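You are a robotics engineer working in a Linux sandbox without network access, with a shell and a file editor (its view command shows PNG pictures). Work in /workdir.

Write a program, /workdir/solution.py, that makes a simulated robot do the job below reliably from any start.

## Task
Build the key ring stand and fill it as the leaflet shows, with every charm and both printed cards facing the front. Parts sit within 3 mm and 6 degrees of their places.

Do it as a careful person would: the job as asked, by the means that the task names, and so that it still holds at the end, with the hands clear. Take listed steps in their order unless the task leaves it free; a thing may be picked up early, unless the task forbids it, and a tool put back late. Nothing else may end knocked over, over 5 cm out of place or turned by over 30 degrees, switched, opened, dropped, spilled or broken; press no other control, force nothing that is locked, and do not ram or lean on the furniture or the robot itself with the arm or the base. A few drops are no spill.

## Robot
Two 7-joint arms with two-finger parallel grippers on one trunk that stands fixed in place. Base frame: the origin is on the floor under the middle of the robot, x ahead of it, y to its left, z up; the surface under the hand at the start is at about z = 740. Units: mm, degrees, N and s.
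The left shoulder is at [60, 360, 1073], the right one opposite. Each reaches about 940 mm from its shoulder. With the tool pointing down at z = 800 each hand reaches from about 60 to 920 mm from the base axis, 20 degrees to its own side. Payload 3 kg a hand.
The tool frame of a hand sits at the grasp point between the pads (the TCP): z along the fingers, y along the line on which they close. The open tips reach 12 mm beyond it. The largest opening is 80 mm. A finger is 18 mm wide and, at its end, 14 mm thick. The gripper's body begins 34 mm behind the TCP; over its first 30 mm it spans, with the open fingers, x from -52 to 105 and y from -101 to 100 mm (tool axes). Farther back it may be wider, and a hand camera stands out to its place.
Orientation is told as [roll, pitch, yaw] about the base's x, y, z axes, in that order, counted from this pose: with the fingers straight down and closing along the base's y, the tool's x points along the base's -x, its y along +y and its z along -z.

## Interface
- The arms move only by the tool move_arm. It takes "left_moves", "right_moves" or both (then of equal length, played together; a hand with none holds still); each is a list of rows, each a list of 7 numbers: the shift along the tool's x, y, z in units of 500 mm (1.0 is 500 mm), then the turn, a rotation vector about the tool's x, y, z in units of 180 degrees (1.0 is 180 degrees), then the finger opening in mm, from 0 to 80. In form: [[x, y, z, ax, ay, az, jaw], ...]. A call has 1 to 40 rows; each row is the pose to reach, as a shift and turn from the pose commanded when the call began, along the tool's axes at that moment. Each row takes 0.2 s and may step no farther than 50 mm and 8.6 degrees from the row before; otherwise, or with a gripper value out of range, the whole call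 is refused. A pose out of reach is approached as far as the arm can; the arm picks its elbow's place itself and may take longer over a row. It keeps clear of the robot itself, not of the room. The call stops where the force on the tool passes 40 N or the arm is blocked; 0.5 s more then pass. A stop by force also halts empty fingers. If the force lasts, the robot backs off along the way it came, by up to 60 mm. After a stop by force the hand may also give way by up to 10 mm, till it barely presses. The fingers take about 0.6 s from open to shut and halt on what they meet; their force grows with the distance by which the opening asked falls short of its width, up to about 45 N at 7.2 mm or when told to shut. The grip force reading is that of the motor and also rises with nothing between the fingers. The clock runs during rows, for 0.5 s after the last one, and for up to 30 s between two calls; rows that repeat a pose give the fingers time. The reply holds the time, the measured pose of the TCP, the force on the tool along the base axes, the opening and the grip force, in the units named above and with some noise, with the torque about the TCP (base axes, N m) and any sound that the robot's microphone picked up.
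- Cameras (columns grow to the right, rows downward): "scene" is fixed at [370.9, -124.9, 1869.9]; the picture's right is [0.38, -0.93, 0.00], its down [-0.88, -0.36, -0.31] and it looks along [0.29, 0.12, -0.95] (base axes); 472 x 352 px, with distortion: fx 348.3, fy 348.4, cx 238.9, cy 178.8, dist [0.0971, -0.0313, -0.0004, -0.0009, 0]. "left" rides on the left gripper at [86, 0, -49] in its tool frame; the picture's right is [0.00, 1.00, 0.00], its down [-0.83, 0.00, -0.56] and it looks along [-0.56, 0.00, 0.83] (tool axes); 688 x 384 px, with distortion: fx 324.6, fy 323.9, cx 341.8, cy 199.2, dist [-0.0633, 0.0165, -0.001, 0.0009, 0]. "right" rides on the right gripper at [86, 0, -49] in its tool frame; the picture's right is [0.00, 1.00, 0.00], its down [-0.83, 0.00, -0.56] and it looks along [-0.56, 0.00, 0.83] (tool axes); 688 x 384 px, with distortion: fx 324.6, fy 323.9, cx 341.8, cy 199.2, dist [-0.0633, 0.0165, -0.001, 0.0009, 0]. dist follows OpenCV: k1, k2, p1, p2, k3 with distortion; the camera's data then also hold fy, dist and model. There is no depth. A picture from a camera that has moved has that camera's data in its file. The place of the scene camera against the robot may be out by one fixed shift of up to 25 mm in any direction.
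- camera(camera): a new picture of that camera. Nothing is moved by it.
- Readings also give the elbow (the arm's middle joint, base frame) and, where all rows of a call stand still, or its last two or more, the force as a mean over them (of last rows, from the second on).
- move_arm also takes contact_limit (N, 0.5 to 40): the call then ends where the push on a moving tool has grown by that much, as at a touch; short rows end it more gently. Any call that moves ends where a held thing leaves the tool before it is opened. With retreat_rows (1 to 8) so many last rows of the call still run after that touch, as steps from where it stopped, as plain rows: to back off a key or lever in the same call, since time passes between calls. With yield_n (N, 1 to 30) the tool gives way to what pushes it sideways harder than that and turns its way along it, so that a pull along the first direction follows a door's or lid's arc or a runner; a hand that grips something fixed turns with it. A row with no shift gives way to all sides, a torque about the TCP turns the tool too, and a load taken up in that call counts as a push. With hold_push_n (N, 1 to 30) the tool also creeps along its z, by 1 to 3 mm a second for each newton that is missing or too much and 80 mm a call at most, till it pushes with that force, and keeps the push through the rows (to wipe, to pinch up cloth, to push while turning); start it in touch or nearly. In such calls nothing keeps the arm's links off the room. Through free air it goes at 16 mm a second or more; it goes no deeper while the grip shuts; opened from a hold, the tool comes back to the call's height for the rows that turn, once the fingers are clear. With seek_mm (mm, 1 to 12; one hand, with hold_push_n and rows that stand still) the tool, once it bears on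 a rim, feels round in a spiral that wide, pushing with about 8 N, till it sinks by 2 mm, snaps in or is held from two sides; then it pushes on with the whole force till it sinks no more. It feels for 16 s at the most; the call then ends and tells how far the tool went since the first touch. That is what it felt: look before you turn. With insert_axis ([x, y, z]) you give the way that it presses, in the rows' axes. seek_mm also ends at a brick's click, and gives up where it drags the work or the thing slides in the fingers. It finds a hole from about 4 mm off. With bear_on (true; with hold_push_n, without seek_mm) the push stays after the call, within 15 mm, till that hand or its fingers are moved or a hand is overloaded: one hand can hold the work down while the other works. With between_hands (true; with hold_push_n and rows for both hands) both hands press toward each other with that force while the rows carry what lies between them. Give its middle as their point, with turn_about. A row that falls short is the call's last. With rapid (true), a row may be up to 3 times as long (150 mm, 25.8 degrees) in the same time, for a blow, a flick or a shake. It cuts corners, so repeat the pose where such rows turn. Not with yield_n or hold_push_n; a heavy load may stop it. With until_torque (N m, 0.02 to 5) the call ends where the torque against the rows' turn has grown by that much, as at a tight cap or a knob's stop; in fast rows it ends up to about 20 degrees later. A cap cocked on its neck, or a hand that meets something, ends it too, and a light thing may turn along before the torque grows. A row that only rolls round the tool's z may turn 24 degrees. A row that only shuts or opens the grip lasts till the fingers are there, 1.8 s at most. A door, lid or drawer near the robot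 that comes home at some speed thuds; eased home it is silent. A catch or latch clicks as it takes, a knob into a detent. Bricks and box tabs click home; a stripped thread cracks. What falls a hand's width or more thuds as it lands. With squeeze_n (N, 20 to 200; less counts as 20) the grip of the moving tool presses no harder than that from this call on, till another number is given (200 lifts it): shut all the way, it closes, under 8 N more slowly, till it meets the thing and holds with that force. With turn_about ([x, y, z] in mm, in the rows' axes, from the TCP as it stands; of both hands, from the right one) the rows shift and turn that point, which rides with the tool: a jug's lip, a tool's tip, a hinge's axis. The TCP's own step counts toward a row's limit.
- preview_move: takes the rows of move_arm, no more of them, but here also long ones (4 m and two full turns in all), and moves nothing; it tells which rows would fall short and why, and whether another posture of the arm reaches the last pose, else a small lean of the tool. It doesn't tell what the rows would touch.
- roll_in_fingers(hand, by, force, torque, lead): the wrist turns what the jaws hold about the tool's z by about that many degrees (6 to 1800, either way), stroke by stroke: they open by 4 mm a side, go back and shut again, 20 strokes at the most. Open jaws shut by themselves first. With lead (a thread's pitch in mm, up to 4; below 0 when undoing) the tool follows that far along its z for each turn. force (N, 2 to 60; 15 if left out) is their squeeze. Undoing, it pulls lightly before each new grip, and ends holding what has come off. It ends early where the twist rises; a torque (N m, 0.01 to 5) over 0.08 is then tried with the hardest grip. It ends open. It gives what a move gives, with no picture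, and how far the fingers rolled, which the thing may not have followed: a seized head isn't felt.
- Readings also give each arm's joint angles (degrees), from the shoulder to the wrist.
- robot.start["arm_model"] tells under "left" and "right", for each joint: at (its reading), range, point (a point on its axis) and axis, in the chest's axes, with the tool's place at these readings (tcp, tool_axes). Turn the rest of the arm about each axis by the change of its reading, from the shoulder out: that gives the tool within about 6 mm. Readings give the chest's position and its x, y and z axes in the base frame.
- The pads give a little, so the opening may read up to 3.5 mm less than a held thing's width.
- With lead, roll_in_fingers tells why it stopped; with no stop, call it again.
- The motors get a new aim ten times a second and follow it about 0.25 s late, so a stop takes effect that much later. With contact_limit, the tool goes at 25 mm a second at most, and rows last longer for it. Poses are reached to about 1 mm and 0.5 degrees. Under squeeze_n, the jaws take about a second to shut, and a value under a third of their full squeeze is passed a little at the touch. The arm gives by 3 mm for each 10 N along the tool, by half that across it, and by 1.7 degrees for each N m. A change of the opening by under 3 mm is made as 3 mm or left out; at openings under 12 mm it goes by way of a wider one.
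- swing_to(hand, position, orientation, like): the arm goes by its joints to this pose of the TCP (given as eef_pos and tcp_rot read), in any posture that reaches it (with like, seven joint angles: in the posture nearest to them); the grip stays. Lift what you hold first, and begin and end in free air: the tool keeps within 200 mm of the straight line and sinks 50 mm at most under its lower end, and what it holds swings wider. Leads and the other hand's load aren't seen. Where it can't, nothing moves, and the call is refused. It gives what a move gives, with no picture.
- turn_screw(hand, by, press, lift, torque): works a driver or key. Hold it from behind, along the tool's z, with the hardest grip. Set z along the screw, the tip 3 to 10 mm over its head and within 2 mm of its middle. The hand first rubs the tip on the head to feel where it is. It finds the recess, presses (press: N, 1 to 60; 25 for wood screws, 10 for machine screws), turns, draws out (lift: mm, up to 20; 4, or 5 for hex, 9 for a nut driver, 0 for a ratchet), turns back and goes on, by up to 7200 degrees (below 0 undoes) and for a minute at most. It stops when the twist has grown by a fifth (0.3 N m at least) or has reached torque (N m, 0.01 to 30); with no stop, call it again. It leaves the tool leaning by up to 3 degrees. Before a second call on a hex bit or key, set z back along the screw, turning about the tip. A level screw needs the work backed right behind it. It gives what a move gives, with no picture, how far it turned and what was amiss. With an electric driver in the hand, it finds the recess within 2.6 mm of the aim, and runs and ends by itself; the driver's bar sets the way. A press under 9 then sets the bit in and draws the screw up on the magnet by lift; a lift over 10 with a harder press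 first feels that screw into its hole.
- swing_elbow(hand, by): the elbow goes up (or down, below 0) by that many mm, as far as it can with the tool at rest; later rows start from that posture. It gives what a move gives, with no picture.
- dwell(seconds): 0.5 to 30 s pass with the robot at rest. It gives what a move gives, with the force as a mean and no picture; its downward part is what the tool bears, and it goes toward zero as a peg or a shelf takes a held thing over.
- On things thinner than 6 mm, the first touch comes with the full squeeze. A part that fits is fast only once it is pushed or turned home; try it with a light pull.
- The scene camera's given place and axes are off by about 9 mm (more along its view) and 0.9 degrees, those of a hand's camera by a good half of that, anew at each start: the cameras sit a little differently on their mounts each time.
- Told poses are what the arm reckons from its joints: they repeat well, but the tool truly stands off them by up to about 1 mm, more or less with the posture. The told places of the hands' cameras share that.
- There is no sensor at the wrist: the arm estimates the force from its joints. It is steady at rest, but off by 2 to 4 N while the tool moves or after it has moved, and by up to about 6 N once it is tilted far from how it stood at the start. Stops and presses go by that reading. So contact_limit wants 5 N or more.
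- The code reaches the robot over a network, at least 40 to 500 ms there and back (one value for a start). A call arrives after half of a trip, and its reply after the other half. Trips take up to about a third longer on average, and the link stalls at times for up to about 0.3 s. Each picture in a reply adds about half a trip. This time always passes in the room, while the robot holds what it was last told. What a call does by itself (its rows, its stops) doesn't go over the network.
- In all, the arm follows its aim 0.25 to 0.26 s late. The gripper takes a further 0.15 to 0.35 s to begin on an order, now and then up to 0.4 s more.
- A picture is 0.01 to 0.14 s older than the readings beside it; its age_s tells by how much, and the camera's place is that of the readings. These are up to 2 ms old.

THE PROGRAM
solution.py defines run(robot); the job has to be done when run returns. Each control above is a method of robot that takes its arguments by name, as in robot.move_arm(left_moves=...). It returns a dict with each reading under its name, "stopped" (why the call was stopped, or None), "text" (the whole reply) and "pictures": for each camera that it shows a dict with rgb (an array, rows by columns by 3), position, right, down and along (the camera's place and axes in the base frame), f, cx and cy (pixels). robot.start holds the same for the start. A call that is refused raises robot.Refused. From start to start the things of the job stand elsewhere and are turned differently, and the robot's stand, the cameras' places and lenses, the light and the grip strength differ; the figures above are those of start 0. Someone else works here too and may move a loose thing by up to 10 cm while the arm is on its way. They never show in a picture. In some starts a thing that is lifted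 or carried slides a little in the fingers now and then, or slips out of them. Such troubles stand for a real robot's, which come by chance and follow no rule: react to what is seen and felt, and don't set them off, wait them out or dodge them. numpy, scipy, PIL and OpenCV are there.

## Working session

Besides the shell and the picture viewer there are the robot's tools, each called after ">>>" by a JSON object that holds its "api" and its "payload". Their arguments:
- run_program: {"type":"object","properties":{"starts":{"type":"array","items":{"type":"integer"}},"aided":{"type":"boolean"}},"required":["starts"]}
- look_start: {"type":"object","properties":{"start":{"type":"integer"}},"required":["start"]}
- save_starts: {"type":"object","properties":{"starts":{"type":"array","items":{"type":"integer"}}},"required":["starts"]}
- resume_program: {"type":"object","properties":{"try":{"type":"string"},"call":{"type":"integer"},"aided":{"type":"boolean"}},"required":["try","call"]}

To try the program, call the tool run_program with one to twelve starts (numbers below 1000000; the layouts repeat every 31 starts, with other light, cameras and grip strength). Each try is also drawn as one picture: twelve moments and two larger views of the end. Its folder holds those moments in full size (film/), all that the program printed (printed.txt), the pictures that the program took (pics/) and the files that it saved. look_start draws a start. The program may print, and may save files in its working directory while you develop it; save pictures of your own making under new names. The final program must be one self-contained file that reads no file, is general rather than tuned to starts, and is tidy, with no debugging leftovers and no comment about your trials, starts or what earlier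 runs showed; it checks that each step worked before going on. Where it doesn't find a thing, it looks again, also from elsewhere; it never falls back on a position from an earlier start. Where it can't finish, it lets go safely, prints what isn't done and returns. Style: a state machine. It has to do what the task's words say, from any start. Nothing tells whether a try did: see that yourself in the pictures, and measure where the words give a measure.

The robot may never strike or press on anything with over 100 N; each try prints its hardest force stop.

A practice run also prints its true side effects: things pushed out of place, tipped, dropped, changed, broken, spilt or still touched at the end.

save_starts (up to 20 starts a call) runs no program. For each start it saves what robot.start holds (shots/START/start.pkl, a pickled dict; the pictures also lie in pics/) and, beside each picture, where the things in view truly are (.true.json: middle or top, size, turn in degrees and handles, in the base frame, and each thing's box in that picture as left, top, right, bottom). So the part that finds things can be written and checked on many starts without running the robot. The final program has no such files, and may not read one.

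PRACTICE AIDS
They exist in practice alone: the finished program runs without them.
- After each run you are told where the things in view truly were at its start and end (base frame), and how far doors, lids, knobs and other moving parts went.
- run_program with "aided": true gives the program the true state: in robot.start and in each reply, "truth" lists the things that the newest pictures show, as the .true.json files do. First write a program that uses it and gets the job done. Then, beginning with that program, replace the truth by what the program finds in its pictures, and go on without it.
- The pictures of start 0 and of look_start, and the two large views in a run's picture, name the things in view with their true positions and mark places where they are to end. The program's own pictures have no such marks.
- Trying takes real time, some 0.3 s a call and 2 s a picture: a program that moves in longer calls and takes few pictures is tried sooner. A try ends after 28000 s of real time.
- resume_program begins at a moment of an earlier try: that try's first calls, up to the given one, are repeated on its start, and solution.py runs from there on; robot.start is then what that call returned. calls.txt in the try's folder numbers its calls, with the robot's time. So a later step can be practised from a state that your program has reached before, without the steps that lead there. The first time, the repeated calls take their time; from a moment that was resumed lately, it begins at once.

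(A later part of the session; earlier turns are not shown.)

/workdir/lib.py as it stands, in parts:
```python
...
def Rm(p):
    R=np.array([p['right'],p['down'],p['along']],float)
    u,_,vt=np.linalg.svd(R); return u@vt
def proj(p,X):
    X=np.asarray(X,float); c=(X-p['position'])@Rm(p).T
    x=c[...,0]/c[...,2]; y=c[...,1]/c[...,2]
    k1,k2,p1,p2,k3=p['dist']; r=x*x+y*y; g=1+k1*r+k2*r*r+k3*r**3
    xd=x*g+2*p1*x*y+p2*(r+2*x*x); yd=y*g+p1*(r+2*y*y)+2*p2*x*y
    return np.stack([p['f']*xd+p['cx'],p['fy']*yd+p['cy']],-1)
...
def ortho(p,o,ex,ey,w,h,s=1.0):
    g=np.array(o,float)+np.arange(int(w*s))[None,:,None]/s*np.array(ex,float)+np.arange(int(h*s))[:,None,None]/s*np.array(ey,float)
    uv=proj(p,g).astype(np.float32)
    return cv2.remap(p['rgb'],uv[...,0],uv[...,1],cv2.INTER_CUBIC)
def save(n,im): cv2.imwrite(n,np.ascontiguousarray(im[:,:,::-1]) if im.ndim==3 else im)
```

View /workdir/v/sv0.png

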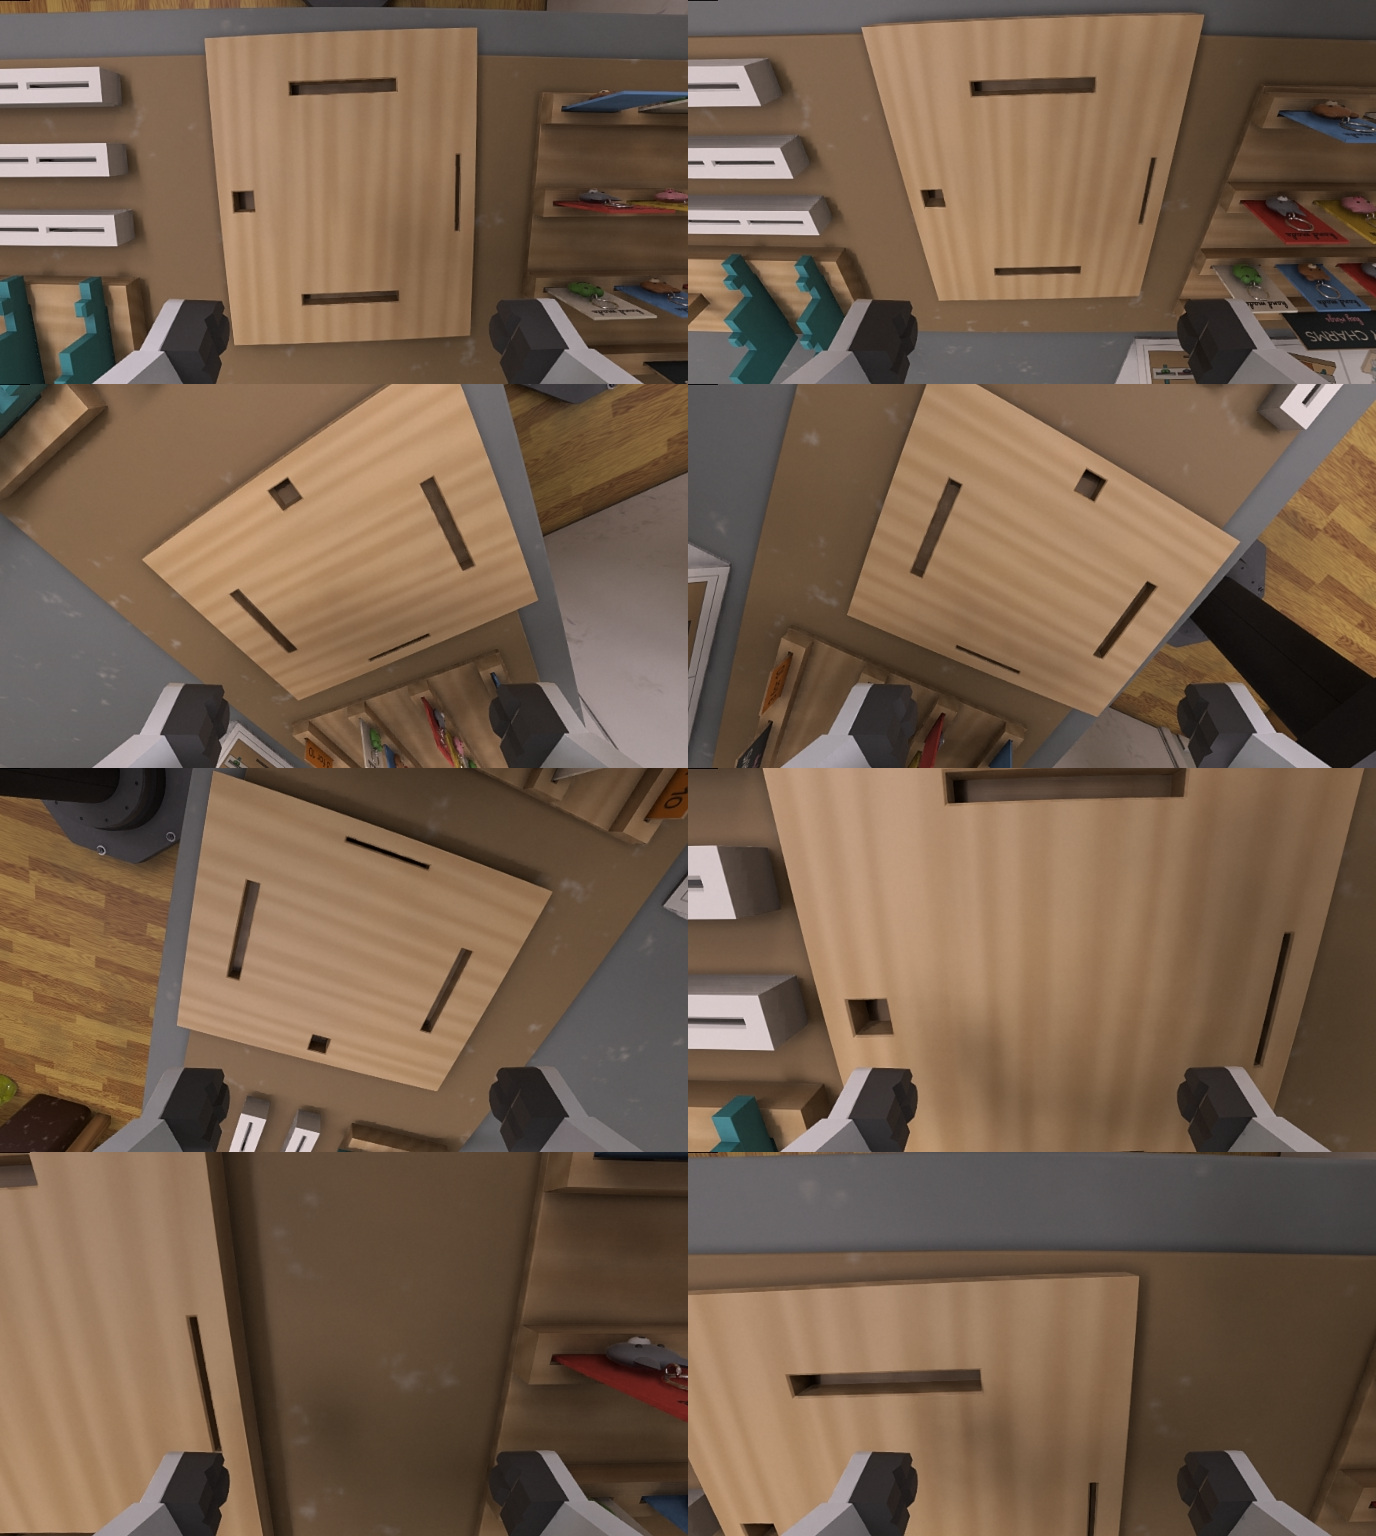

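View /workdir/v/sv1.png

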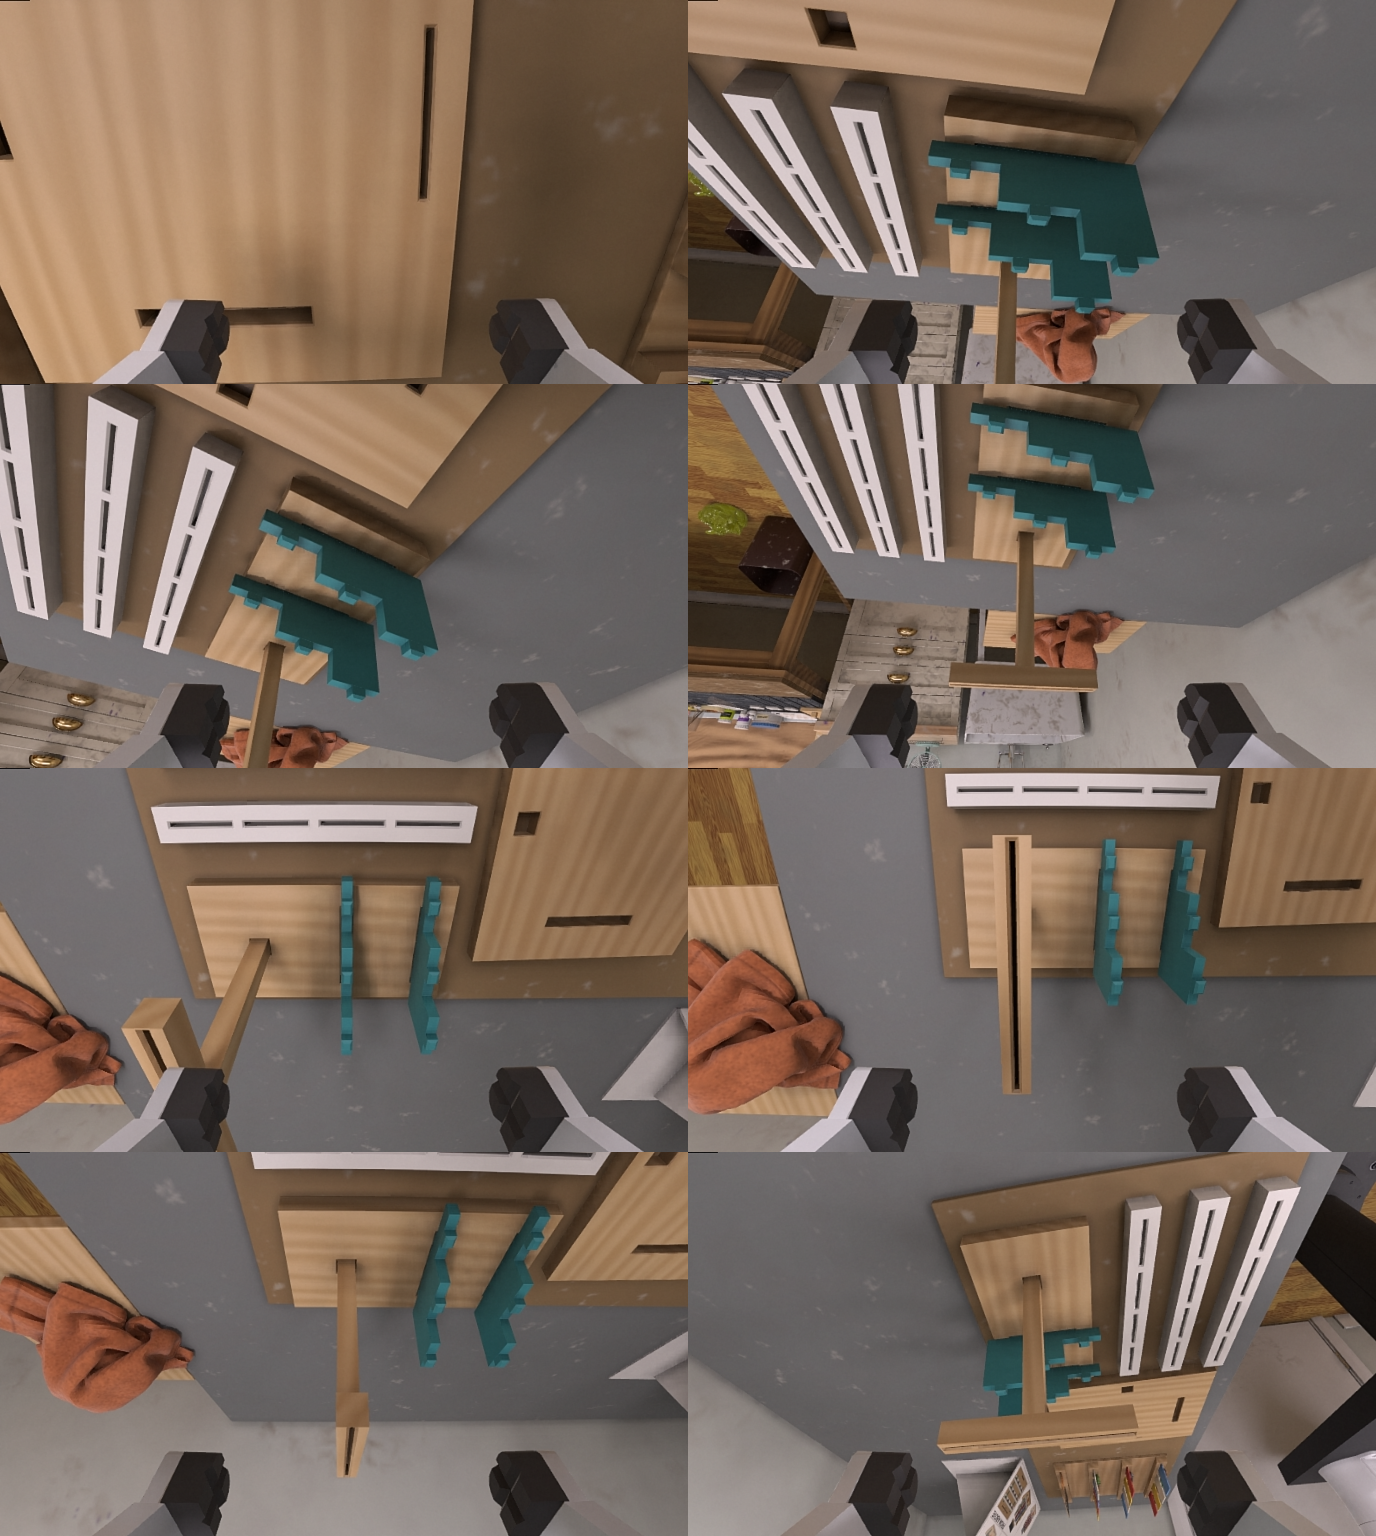

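View /workdir/v/sv2.png

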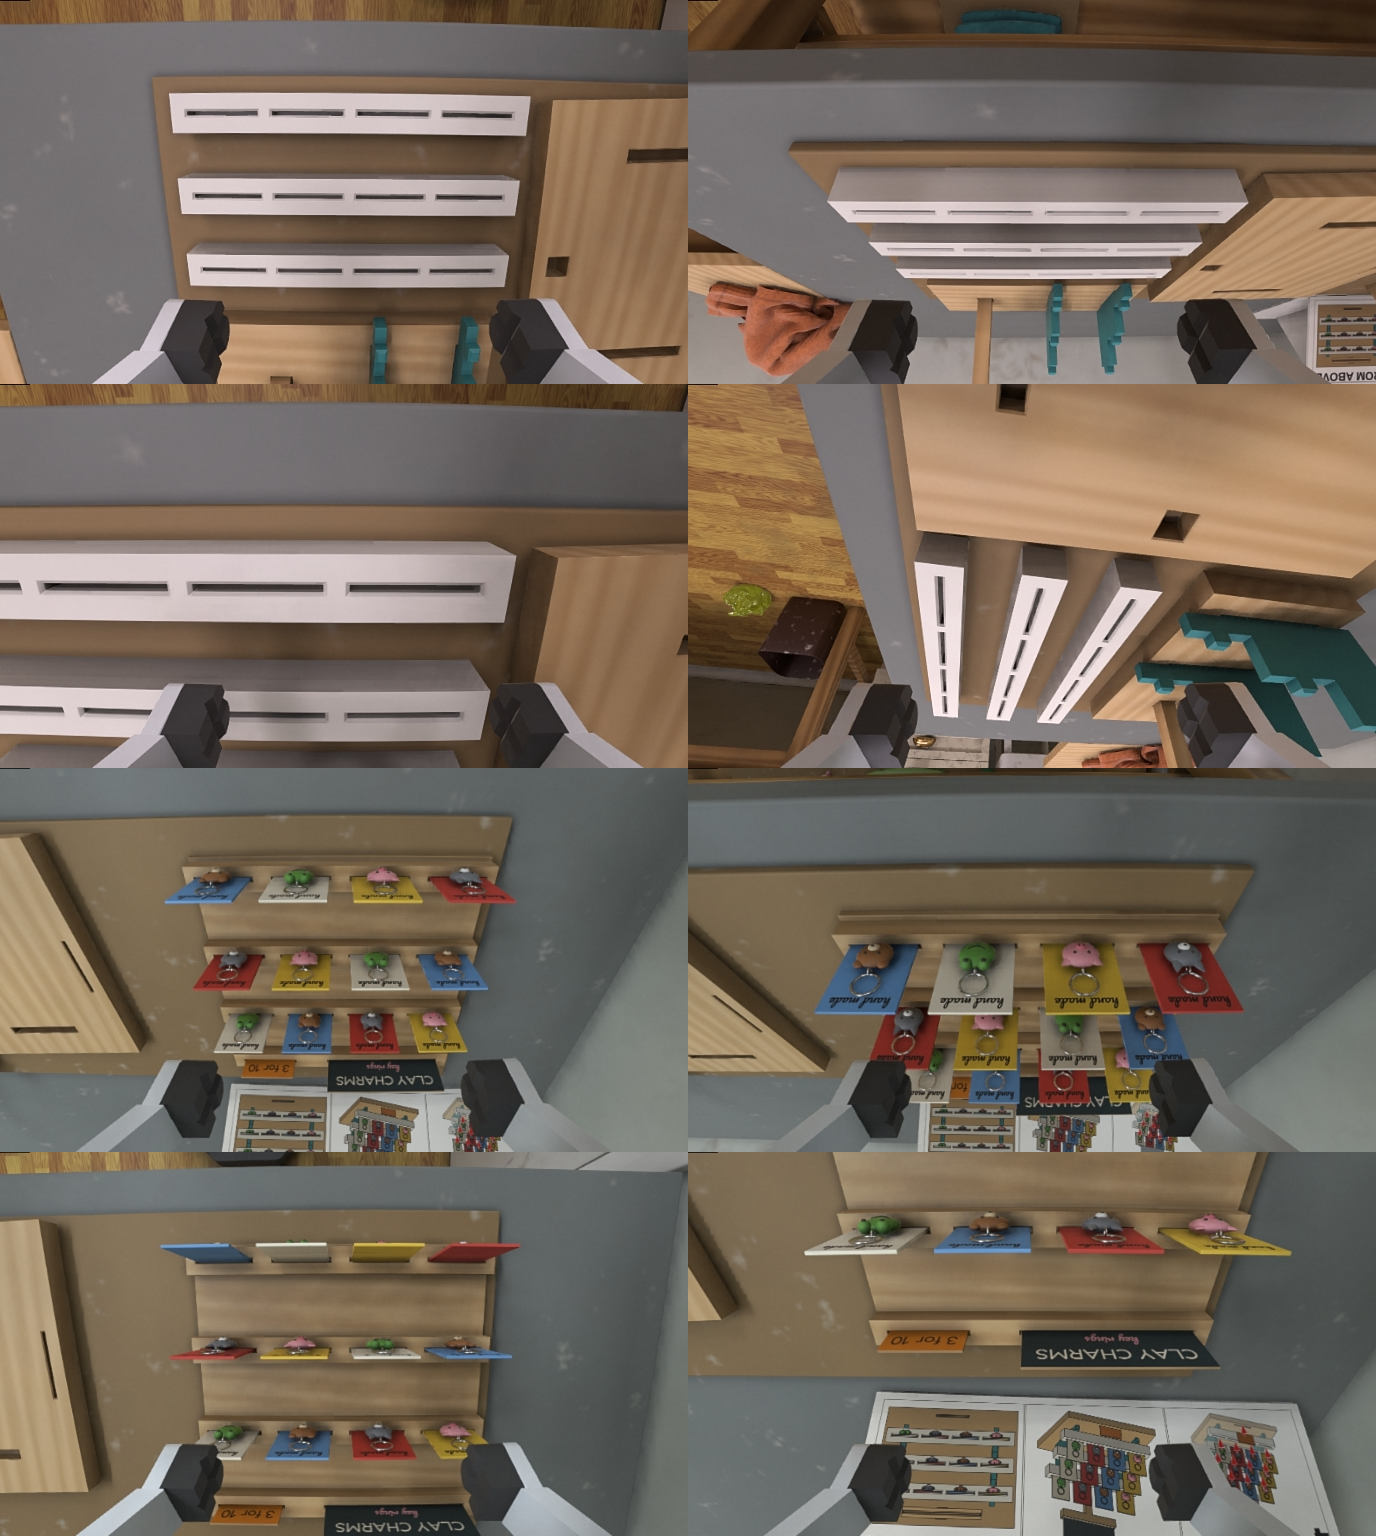

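View /workdir/v/sv3.png

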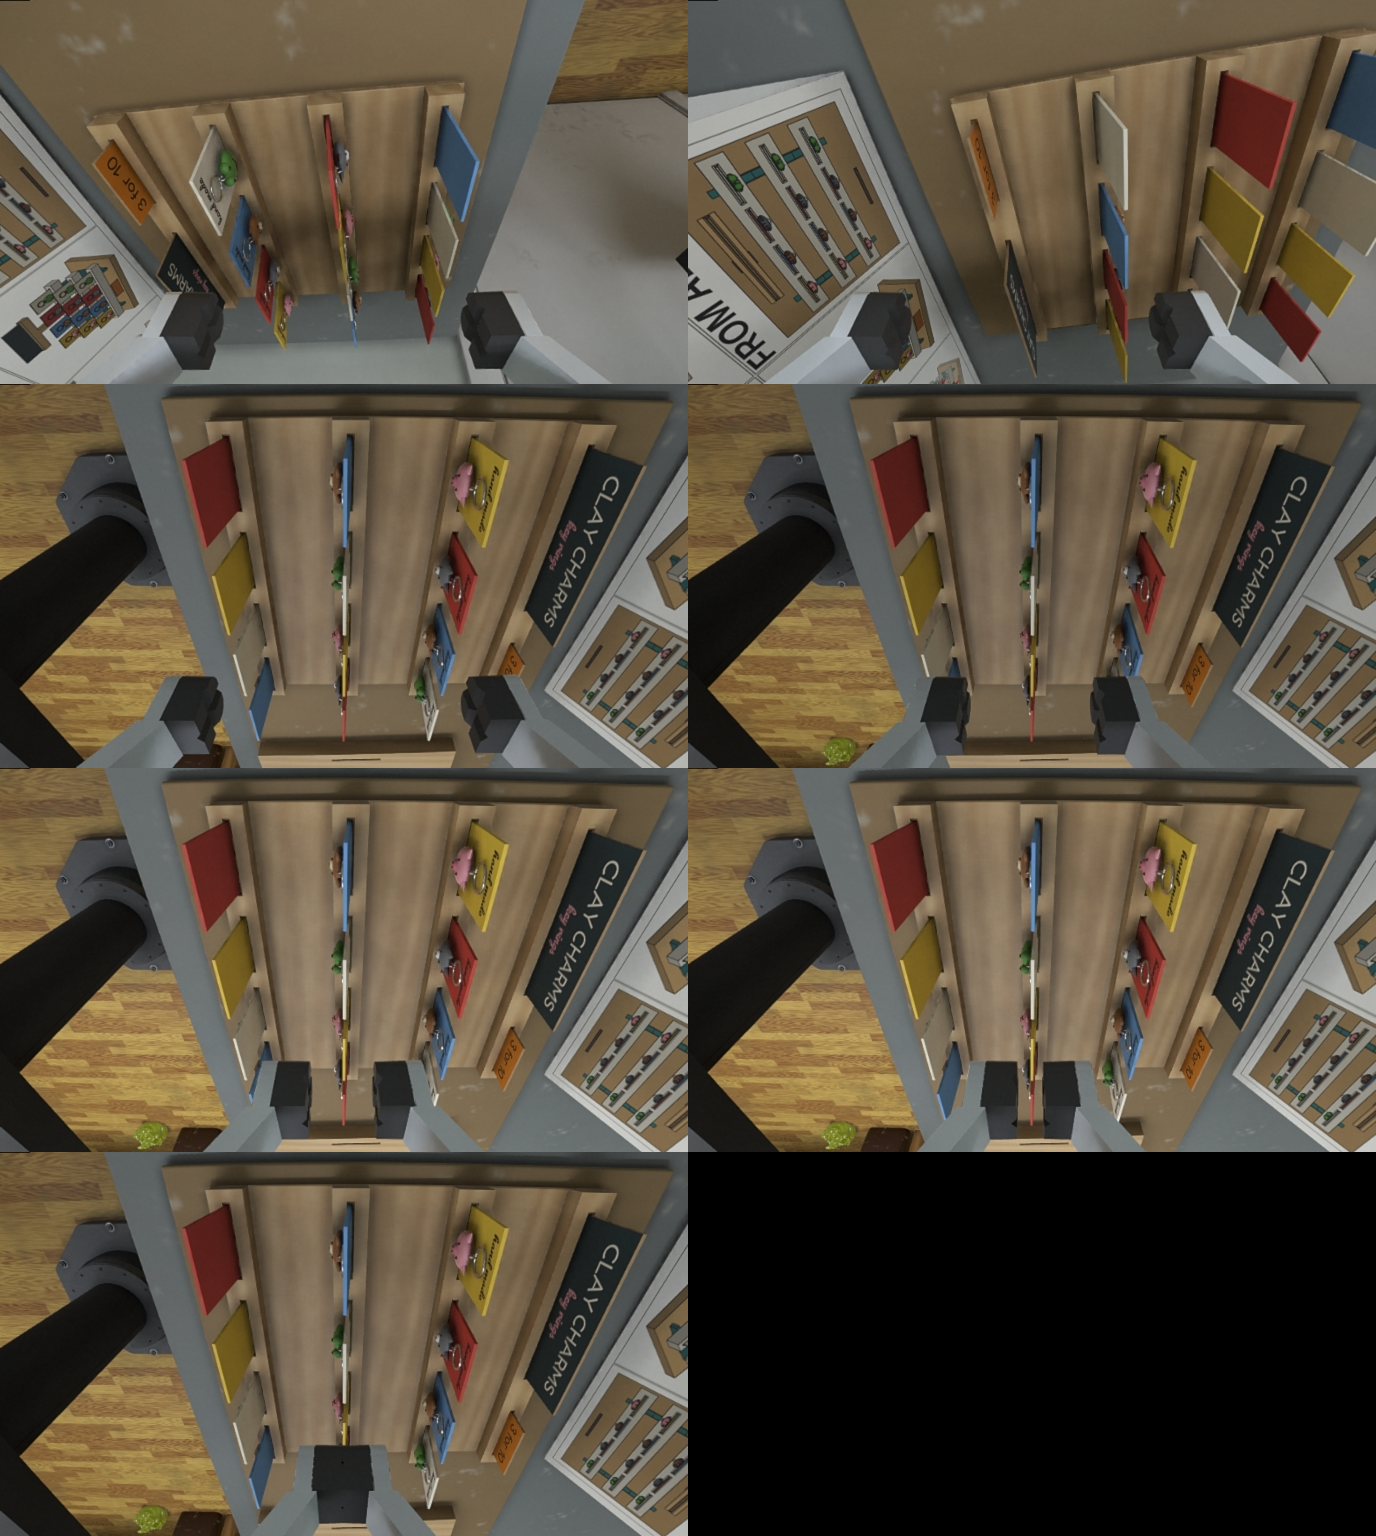

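```bash
cd /workdir; cat > dev1.py <<'E'
from lib import *
from scipy.spatial.transform import Rotation as Rot
from scipy.optimize import least_squares
from scipy.ndimage import map_coordinates
def pics_of(path):
    log=pickle.load(open(path,'rb'))
    return [list(r['pictures'].values())[0] for r in log],log
def corr(p,d):
    """d: 3 shift (camera axes), 3 rot deg (camera axes), optional f scale,cx,cy,k1"""
    R=Rm(p);q=dict(p)
    q['position']=p['position']+R.T@d[:3]
    R2=Rot.from_rotvec(d[3:6],degrees=True).as_matrix().T@R
    q['right'],q['down'],q['along']=R2
    if len(d)>6:
        q['f']=p['f']*(1+d[6]/100);q['fy']=p['fy']*(1+d[6]/100);q['cx']=p['cx']+d[7];q['cy']=p['cy']+d[8];q['dist']=p['dist']+np.array([d[9]/100,0,0,0,0])
    return q
def samples(segs,step=4,m=1.5):
    I=[];T=[]
    for i,(a,b) in enumerate(segs):
        L=np.linalg.norm(np.subtract(b,a));n=max(2,int(L/step))
        for t in np.linspace(min(.3,m/L),1-min(.3,m/L),n): I.append(i);T.append(t)
    return np.array(I),np.array(T)
def pts(segs,I,T):
    S=np.array(segs,float);return S[I,0]*(1-T[:,None])+S[I,1]*T[:,None],S[I,1]-S[I,0]
def search(p,X,D,rng):
    uv=proj(p,X);t=proj(p,X+D*1e-3)-uv;t/=np.linalg.norm(t,axis=1,keepdims=True);n=np.c_[-t[:,1],t[:,0]]
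    s=np.arange(-rng-1,rng+1.01,.25);img=p['rgb'].astype(np.float32)
    prof=0
    for o in (-1,0,1):
        g=(uv[:,None]+s[None,:,None]*n[:,None]+o*t[:,None]).astype(np.float32)
        prof=prof+cv2.remap(img,g[...,0],g[...,1],cv2.INTER_CUBIC)/3
    from scipy.ndimage import gaussian_filter1d
    gr=np.linalg.norm(gaussian_filter1d(prof,2.0,axis=1,order=1,mode='nearest'),axis=2)*4
    w=gr*np.exp(-.5*(s/(rng*.8))**2);k=np.argmax(w[:,2:-2],1)+2;r=np.arange(len(k))
    for _ in range(6):
        k=np.clip(k+np.where(gr[r,k+1]>gr[r,k],1,np.where(gr[r,k-1]>gr[r,k],-1,0)),1,len(s)-2)
    a,b,c=gr[r,k-1],gr[r,k],gr[r,k+1];off=s[k]+.25*np.clip(.5*(a-c)/(a-2*b+c-1e-9),-1,1)
    H,W=img.shape[:2]
    ok=(uv[:,0]>4)&(uv[:,0]<W-5)&(uv[:,1]>4)&(uv[:,1]<H-5)&(b>6)&(np.abs(off)<rng)
    fing=(uv[:,1]>285)&((np.abs(uv[:,0]-350)>115))
    return uv+off[:,None]*n,n,ok&~fing,b
def rect(cx,cy,w,h,z):
    c=[(cx-w/2,cy-h/2,z),(cx+w/2,cy-h/2,z),(cx+w/2,cy+h/2,z),(cx-w/2,cy+h/2,z)]
    return [(c[i],c[(i+1)%4]) for i in range(4)]
def place(segs,x,y,z,yaw):
    R=Rot.from_euler('z',yaw,degrees=True).as_matrix()
    return np.array(segs,float)@R.T+[x,y,z]
def fit(model,x0,rngs=(8,4,2,2),prior=None,step=4):
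    """model(x)-> list of (pic,segs)"""
    x=np.array(x0,float)
    for rng in rngs:
        M=model(x);O=[]
        for p,segs in M:
            I,T=samples(segs,step);X,D=pts(segs,I,T);q,n,ok,b=search(p,X,D,rng);O.append((I[ok],T[ok],q[ok],n[ok]))
        def res(x):
            r=[((proj(p,pts(segs,I,T)[0])-q)*n).sum(1) for (p,segs),(I,T,q,n) in zip(model(x),O)]
            if prior is not None: r.append((x-x0)/prior*.3)
            return np.concatenate(r)
        o=least_squares(res,x,loss='cauchy',f_scale=max(.3,rng/8));x=o.x
    r=res(x);print('n',len(r),'mad',np.median(np.abs(r)).round(3),'inl',(np.abs(r)<.5).mean().round(2))
    return x
def draw(p,segs,s=2,col=(255,0,0)):
    im=cv2.resize(p['rgb'],None,fx=s,fy=s,interpolation=cv2.INTER_CUBIC)
    for a,b in segs:
        uv=(proj(p,np.linspace(a,b,12))+.5)*s-.5
        cv2.polylines(im,[np.round(uv*16).astype(np.int32)],False,col,1,cv2.LINE_AA,4)
    return im
def grid(im,o,s,step=10):
    im=im.copy();H,W=im.shape[:2]
    for k in range(-100,200):
        for ax in (0,1):
            v=(k*step-o[ax])*s
            if 0<=v<(W,H)[ax]:
                v=int(round(v))
                if ax==0: im[:,v]=im[:,v]*.7+np.array([0,70,70]);cv2.putText(im,str(k*step),(v+1,10),0,.35,(255,255,0))
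                else: im[v]=im[v]*.7+np.array([0,70,70]);cv2.putText(im,str(k*step),(0,v-1),0,.35,(255,255,0))
    return im
E
python3 - <<'E'
from dev1 import *
np.set_printoptions(precision=2,suppress=True,linewidth=200)
P,log=pics_of('runs/008_start15/log.pkl')
print([ [t['centre'] for t in r['truth'] if 'base' in t['name']] for r in log[:8]])
def model(x): return [(corr(P[i],x[3:]),place(rect(0,0,204,250,0),x[0],x[1],769,x[2])) for i in range(5)]
x=fit(model,[660,-18,-88,0,0,0,0,0,0],(16,8,4,2,2));print(x)
x2=fit(model,np.r_[x,0,0,0,0],(2,2));print(x2)
p=corr(P[0],x[3:]);c,s=np.cos(np.radians(x[2])),np.sin(np.radians(x[2]));ex=np.array([c,s,0]);ey=np.array([-s,c,0])
o=np.array([x[0],x[1],769])
save('v/a.png',grid(ortho(p,o-110*ex-130*ey,ex,ey,220,260,5),(-110,-130),5))
E
```

```text
[[[660.0, -18.0, 759.0]], [[660.0, -18.0, 759.0]], [[660.0, -18.0, 759.0]], [[660.0, -18.0, 759.0]], [[660.0, -18.0, 759.0]], [[682.0, -80.0, 759.0]], [[682.0, -80.0, 759.0]], [[682.0, -80.0, 759.0]]]
n 1074 mad 0.099 inl 1.0
[660.36 -16.59 -88.37  -4.74   3.69   3.48   0.3    0.11   0.41]
n 1075 mad 0.106 inl 1.0
[660.35 -16.59 -88.37  -4.77   3.56   3.73   0.4    0.13   0.42  -0.08   0.03  -0.73   0.03]
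```

View /workdir/v/a.png

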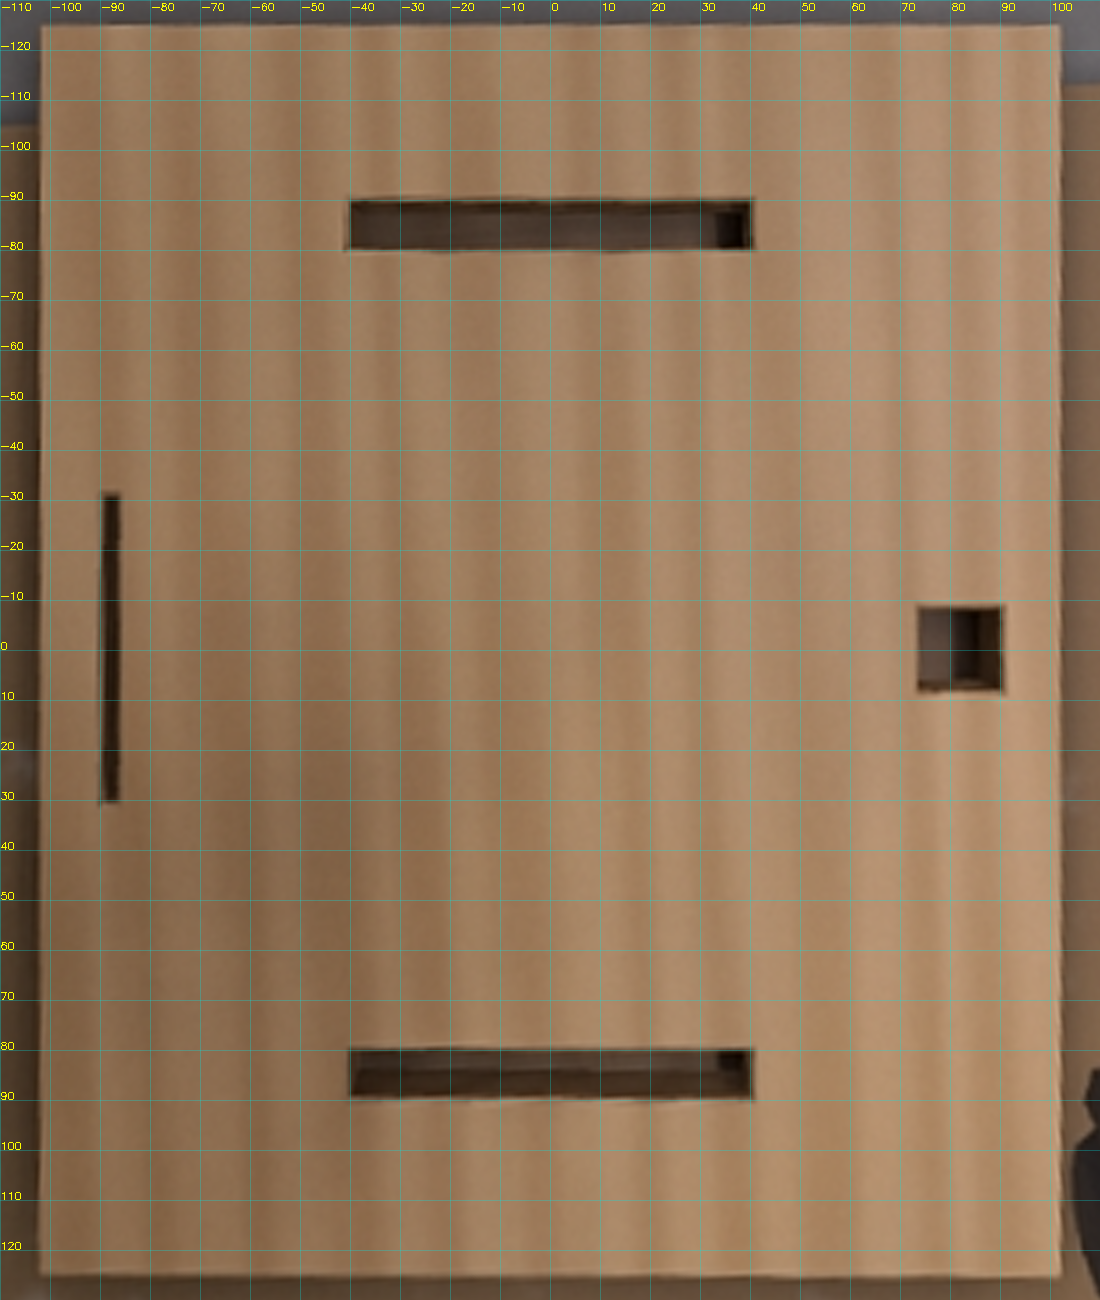

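```bash
cd /workdir; python3 - <<'E'
from dev1 import *
np.set_printoptions(precision=2,suppress=True,linewidth=200)
P,log=pics_of('runs/008_start15/log.pkl')
def base(g): return rect(0,0,204,250,0)+rect(g[0],g[1],g[2],g[3],0)+rect(g[0],-g[1],g[2],g[3],0)+rect(g[4],0,g[5],g[6],0)+rect(g[7],0,g[8],g[9],0)
def model(x): return [(corr(P[i],x[3:9]),place(base(x[12:]),*( (x[0],x[1],769,x[2]) if i<5 else (x[9],x[10],769,x[11])))) for i in range(9)]
x=fit(model,[660.36,-16.59,-88.37,-4.74,3.69,3.48,0.3,0.11,0.41,682,-79,-88.4,0,85,81,10,82,17,17,-88,3.4,62],(3,2,2));print(x)
cal=x[3:9];np.save('calR.npy',cal)
p=corr(P[9],cal)
a=grid(ortho(p,[715,-225.5+.8,860],[1,0,0],[0,0,-1],160,115,6),(715,-860),6)
p=corr(P[11],cal)
b=grid(ortho(p,[715,-372+.8,960],[1,0,0],[0,0,-1],160,115,6),(715,-960),6)
save('v/a.png',np.vstack([a,b]))
E
```

```text
n 2187 mad 0.168 inl 0.85
[660.29 -16.58 -87.88  -5.55   3.96   3.47   0.34   0.31  -0.05 681.98 -78.46 -87.91   0.2   84.77  81.05   9.92  81.82  17.05  16.8  -87.68   3.28  61.55]
```

View /workdir/v/a.png

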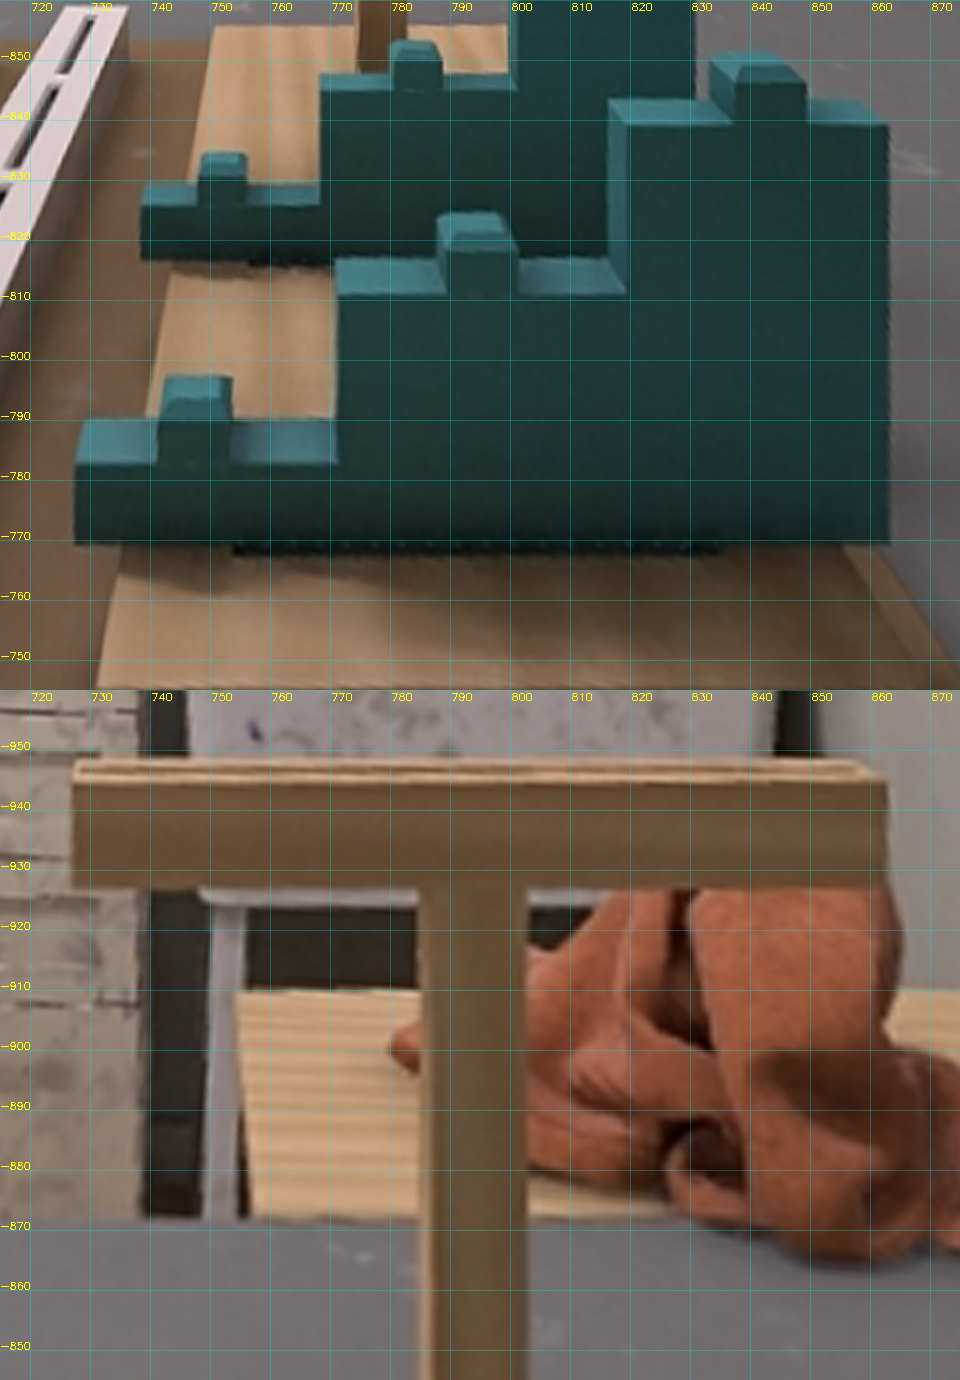

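```bash
cd /workdir; python3 - <<'E'
from dev1 import *
np.set_printoptions(precision=2,suppress=True,linewidth=200)
P,log=pics_of('runs/008_start15/log.pkl')
cal=np.load('calR.npy')
p=corr(P[18],cal)
a=grid(ortho(p,[552,-335,773],[0,1,0],[1,0,0],140,40,9),(-335,552),9)
p=corr(P[13],cal)
b=grid(ortho(p,[720,-395,945],[1,0,0],[0,1,0],140,30,9),(720,-395),9)
def rail(g): return rect(0,0,26,240,0)+sum([rect(0,k*g[0],g[1],g[2],0) for k in (-1.5,-.5,.5,1.5)],[])
x=fit(lambda x:[(corr(P[i],cal),place(rail(x[4:]),*x[:4])) for i in (16,18)],[572,-324,773,0,56,6,51],(3,1.5,1));print(x)
def card(x,y,z,lean,w=46,h=66):
    s,c=np.sin(np.radians(lean)),np.cos(np.radians(lean))
    q=lambda u,v:(x-c+s*v,y+u,z+c*v)
    return [(q(-w/2,16),q(-w/2,h)),(q(-w/2,h),q(w/2,h)),(q(w/2,h),q(w/2,16))]
def model(x):
    S=sum([card(x[6]+75*i,x[7]+64*j,757.5,x[8]) for i in range(3) for j in range(4)],[])
    B=place(rect(0,0,204,250,0),682,-79,769,-88)
    return [(corr(P[i],x[:6]),list(S)+list(B)) for i in (20,21,22,23,24,25,26)]
best=None
x=fit(model,[0,0,0,0,0,0,586,174,-3],(12,8,6,4,2,2),prior=np.array([5,5,5,.5,.5,.5,3,3,3]));print(x)
cl=x[:6];np.save('calL.npy',cl)
p=corr(P[21],cl)
c=grid(ortho(p,[583,400,830],[0,-1,0],[0.05,0,-1],140,80,9),(-400,-830),9)
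save('v/a.png',np.vstack([a,b,c]))
p=corr(P[26],cl)
d=grid(ortho(p,[530,440,769],[1,0,0],[0,-1,0],340,120,4),(530,-440),4,20)
p=corr(P[23],cl)
e=grid(ortho(p,[814,440,830],[0,-1,0],[0,0,-1],340,80,4),(-440,-830),4,10)
p=corr(P[22],cl)
f=grid(ortho(p,[530,440,769],[0,-1,0],[1,0,0],340,160,4),(-440,530),4,20)
save('v/b.png',np.vstack([d,e,f]))
E
```

```text
n 408 mad 0.102 inl 0.96
[ 572.42 -323.34  773.25   -0.04   56.3     5.72   48.21]
n 2600 mad 0.471 inl 0.53
[  0.07  -0.26  -4.11  -0.49   0.3    0.02 590.06 173.68  -3.06]
```

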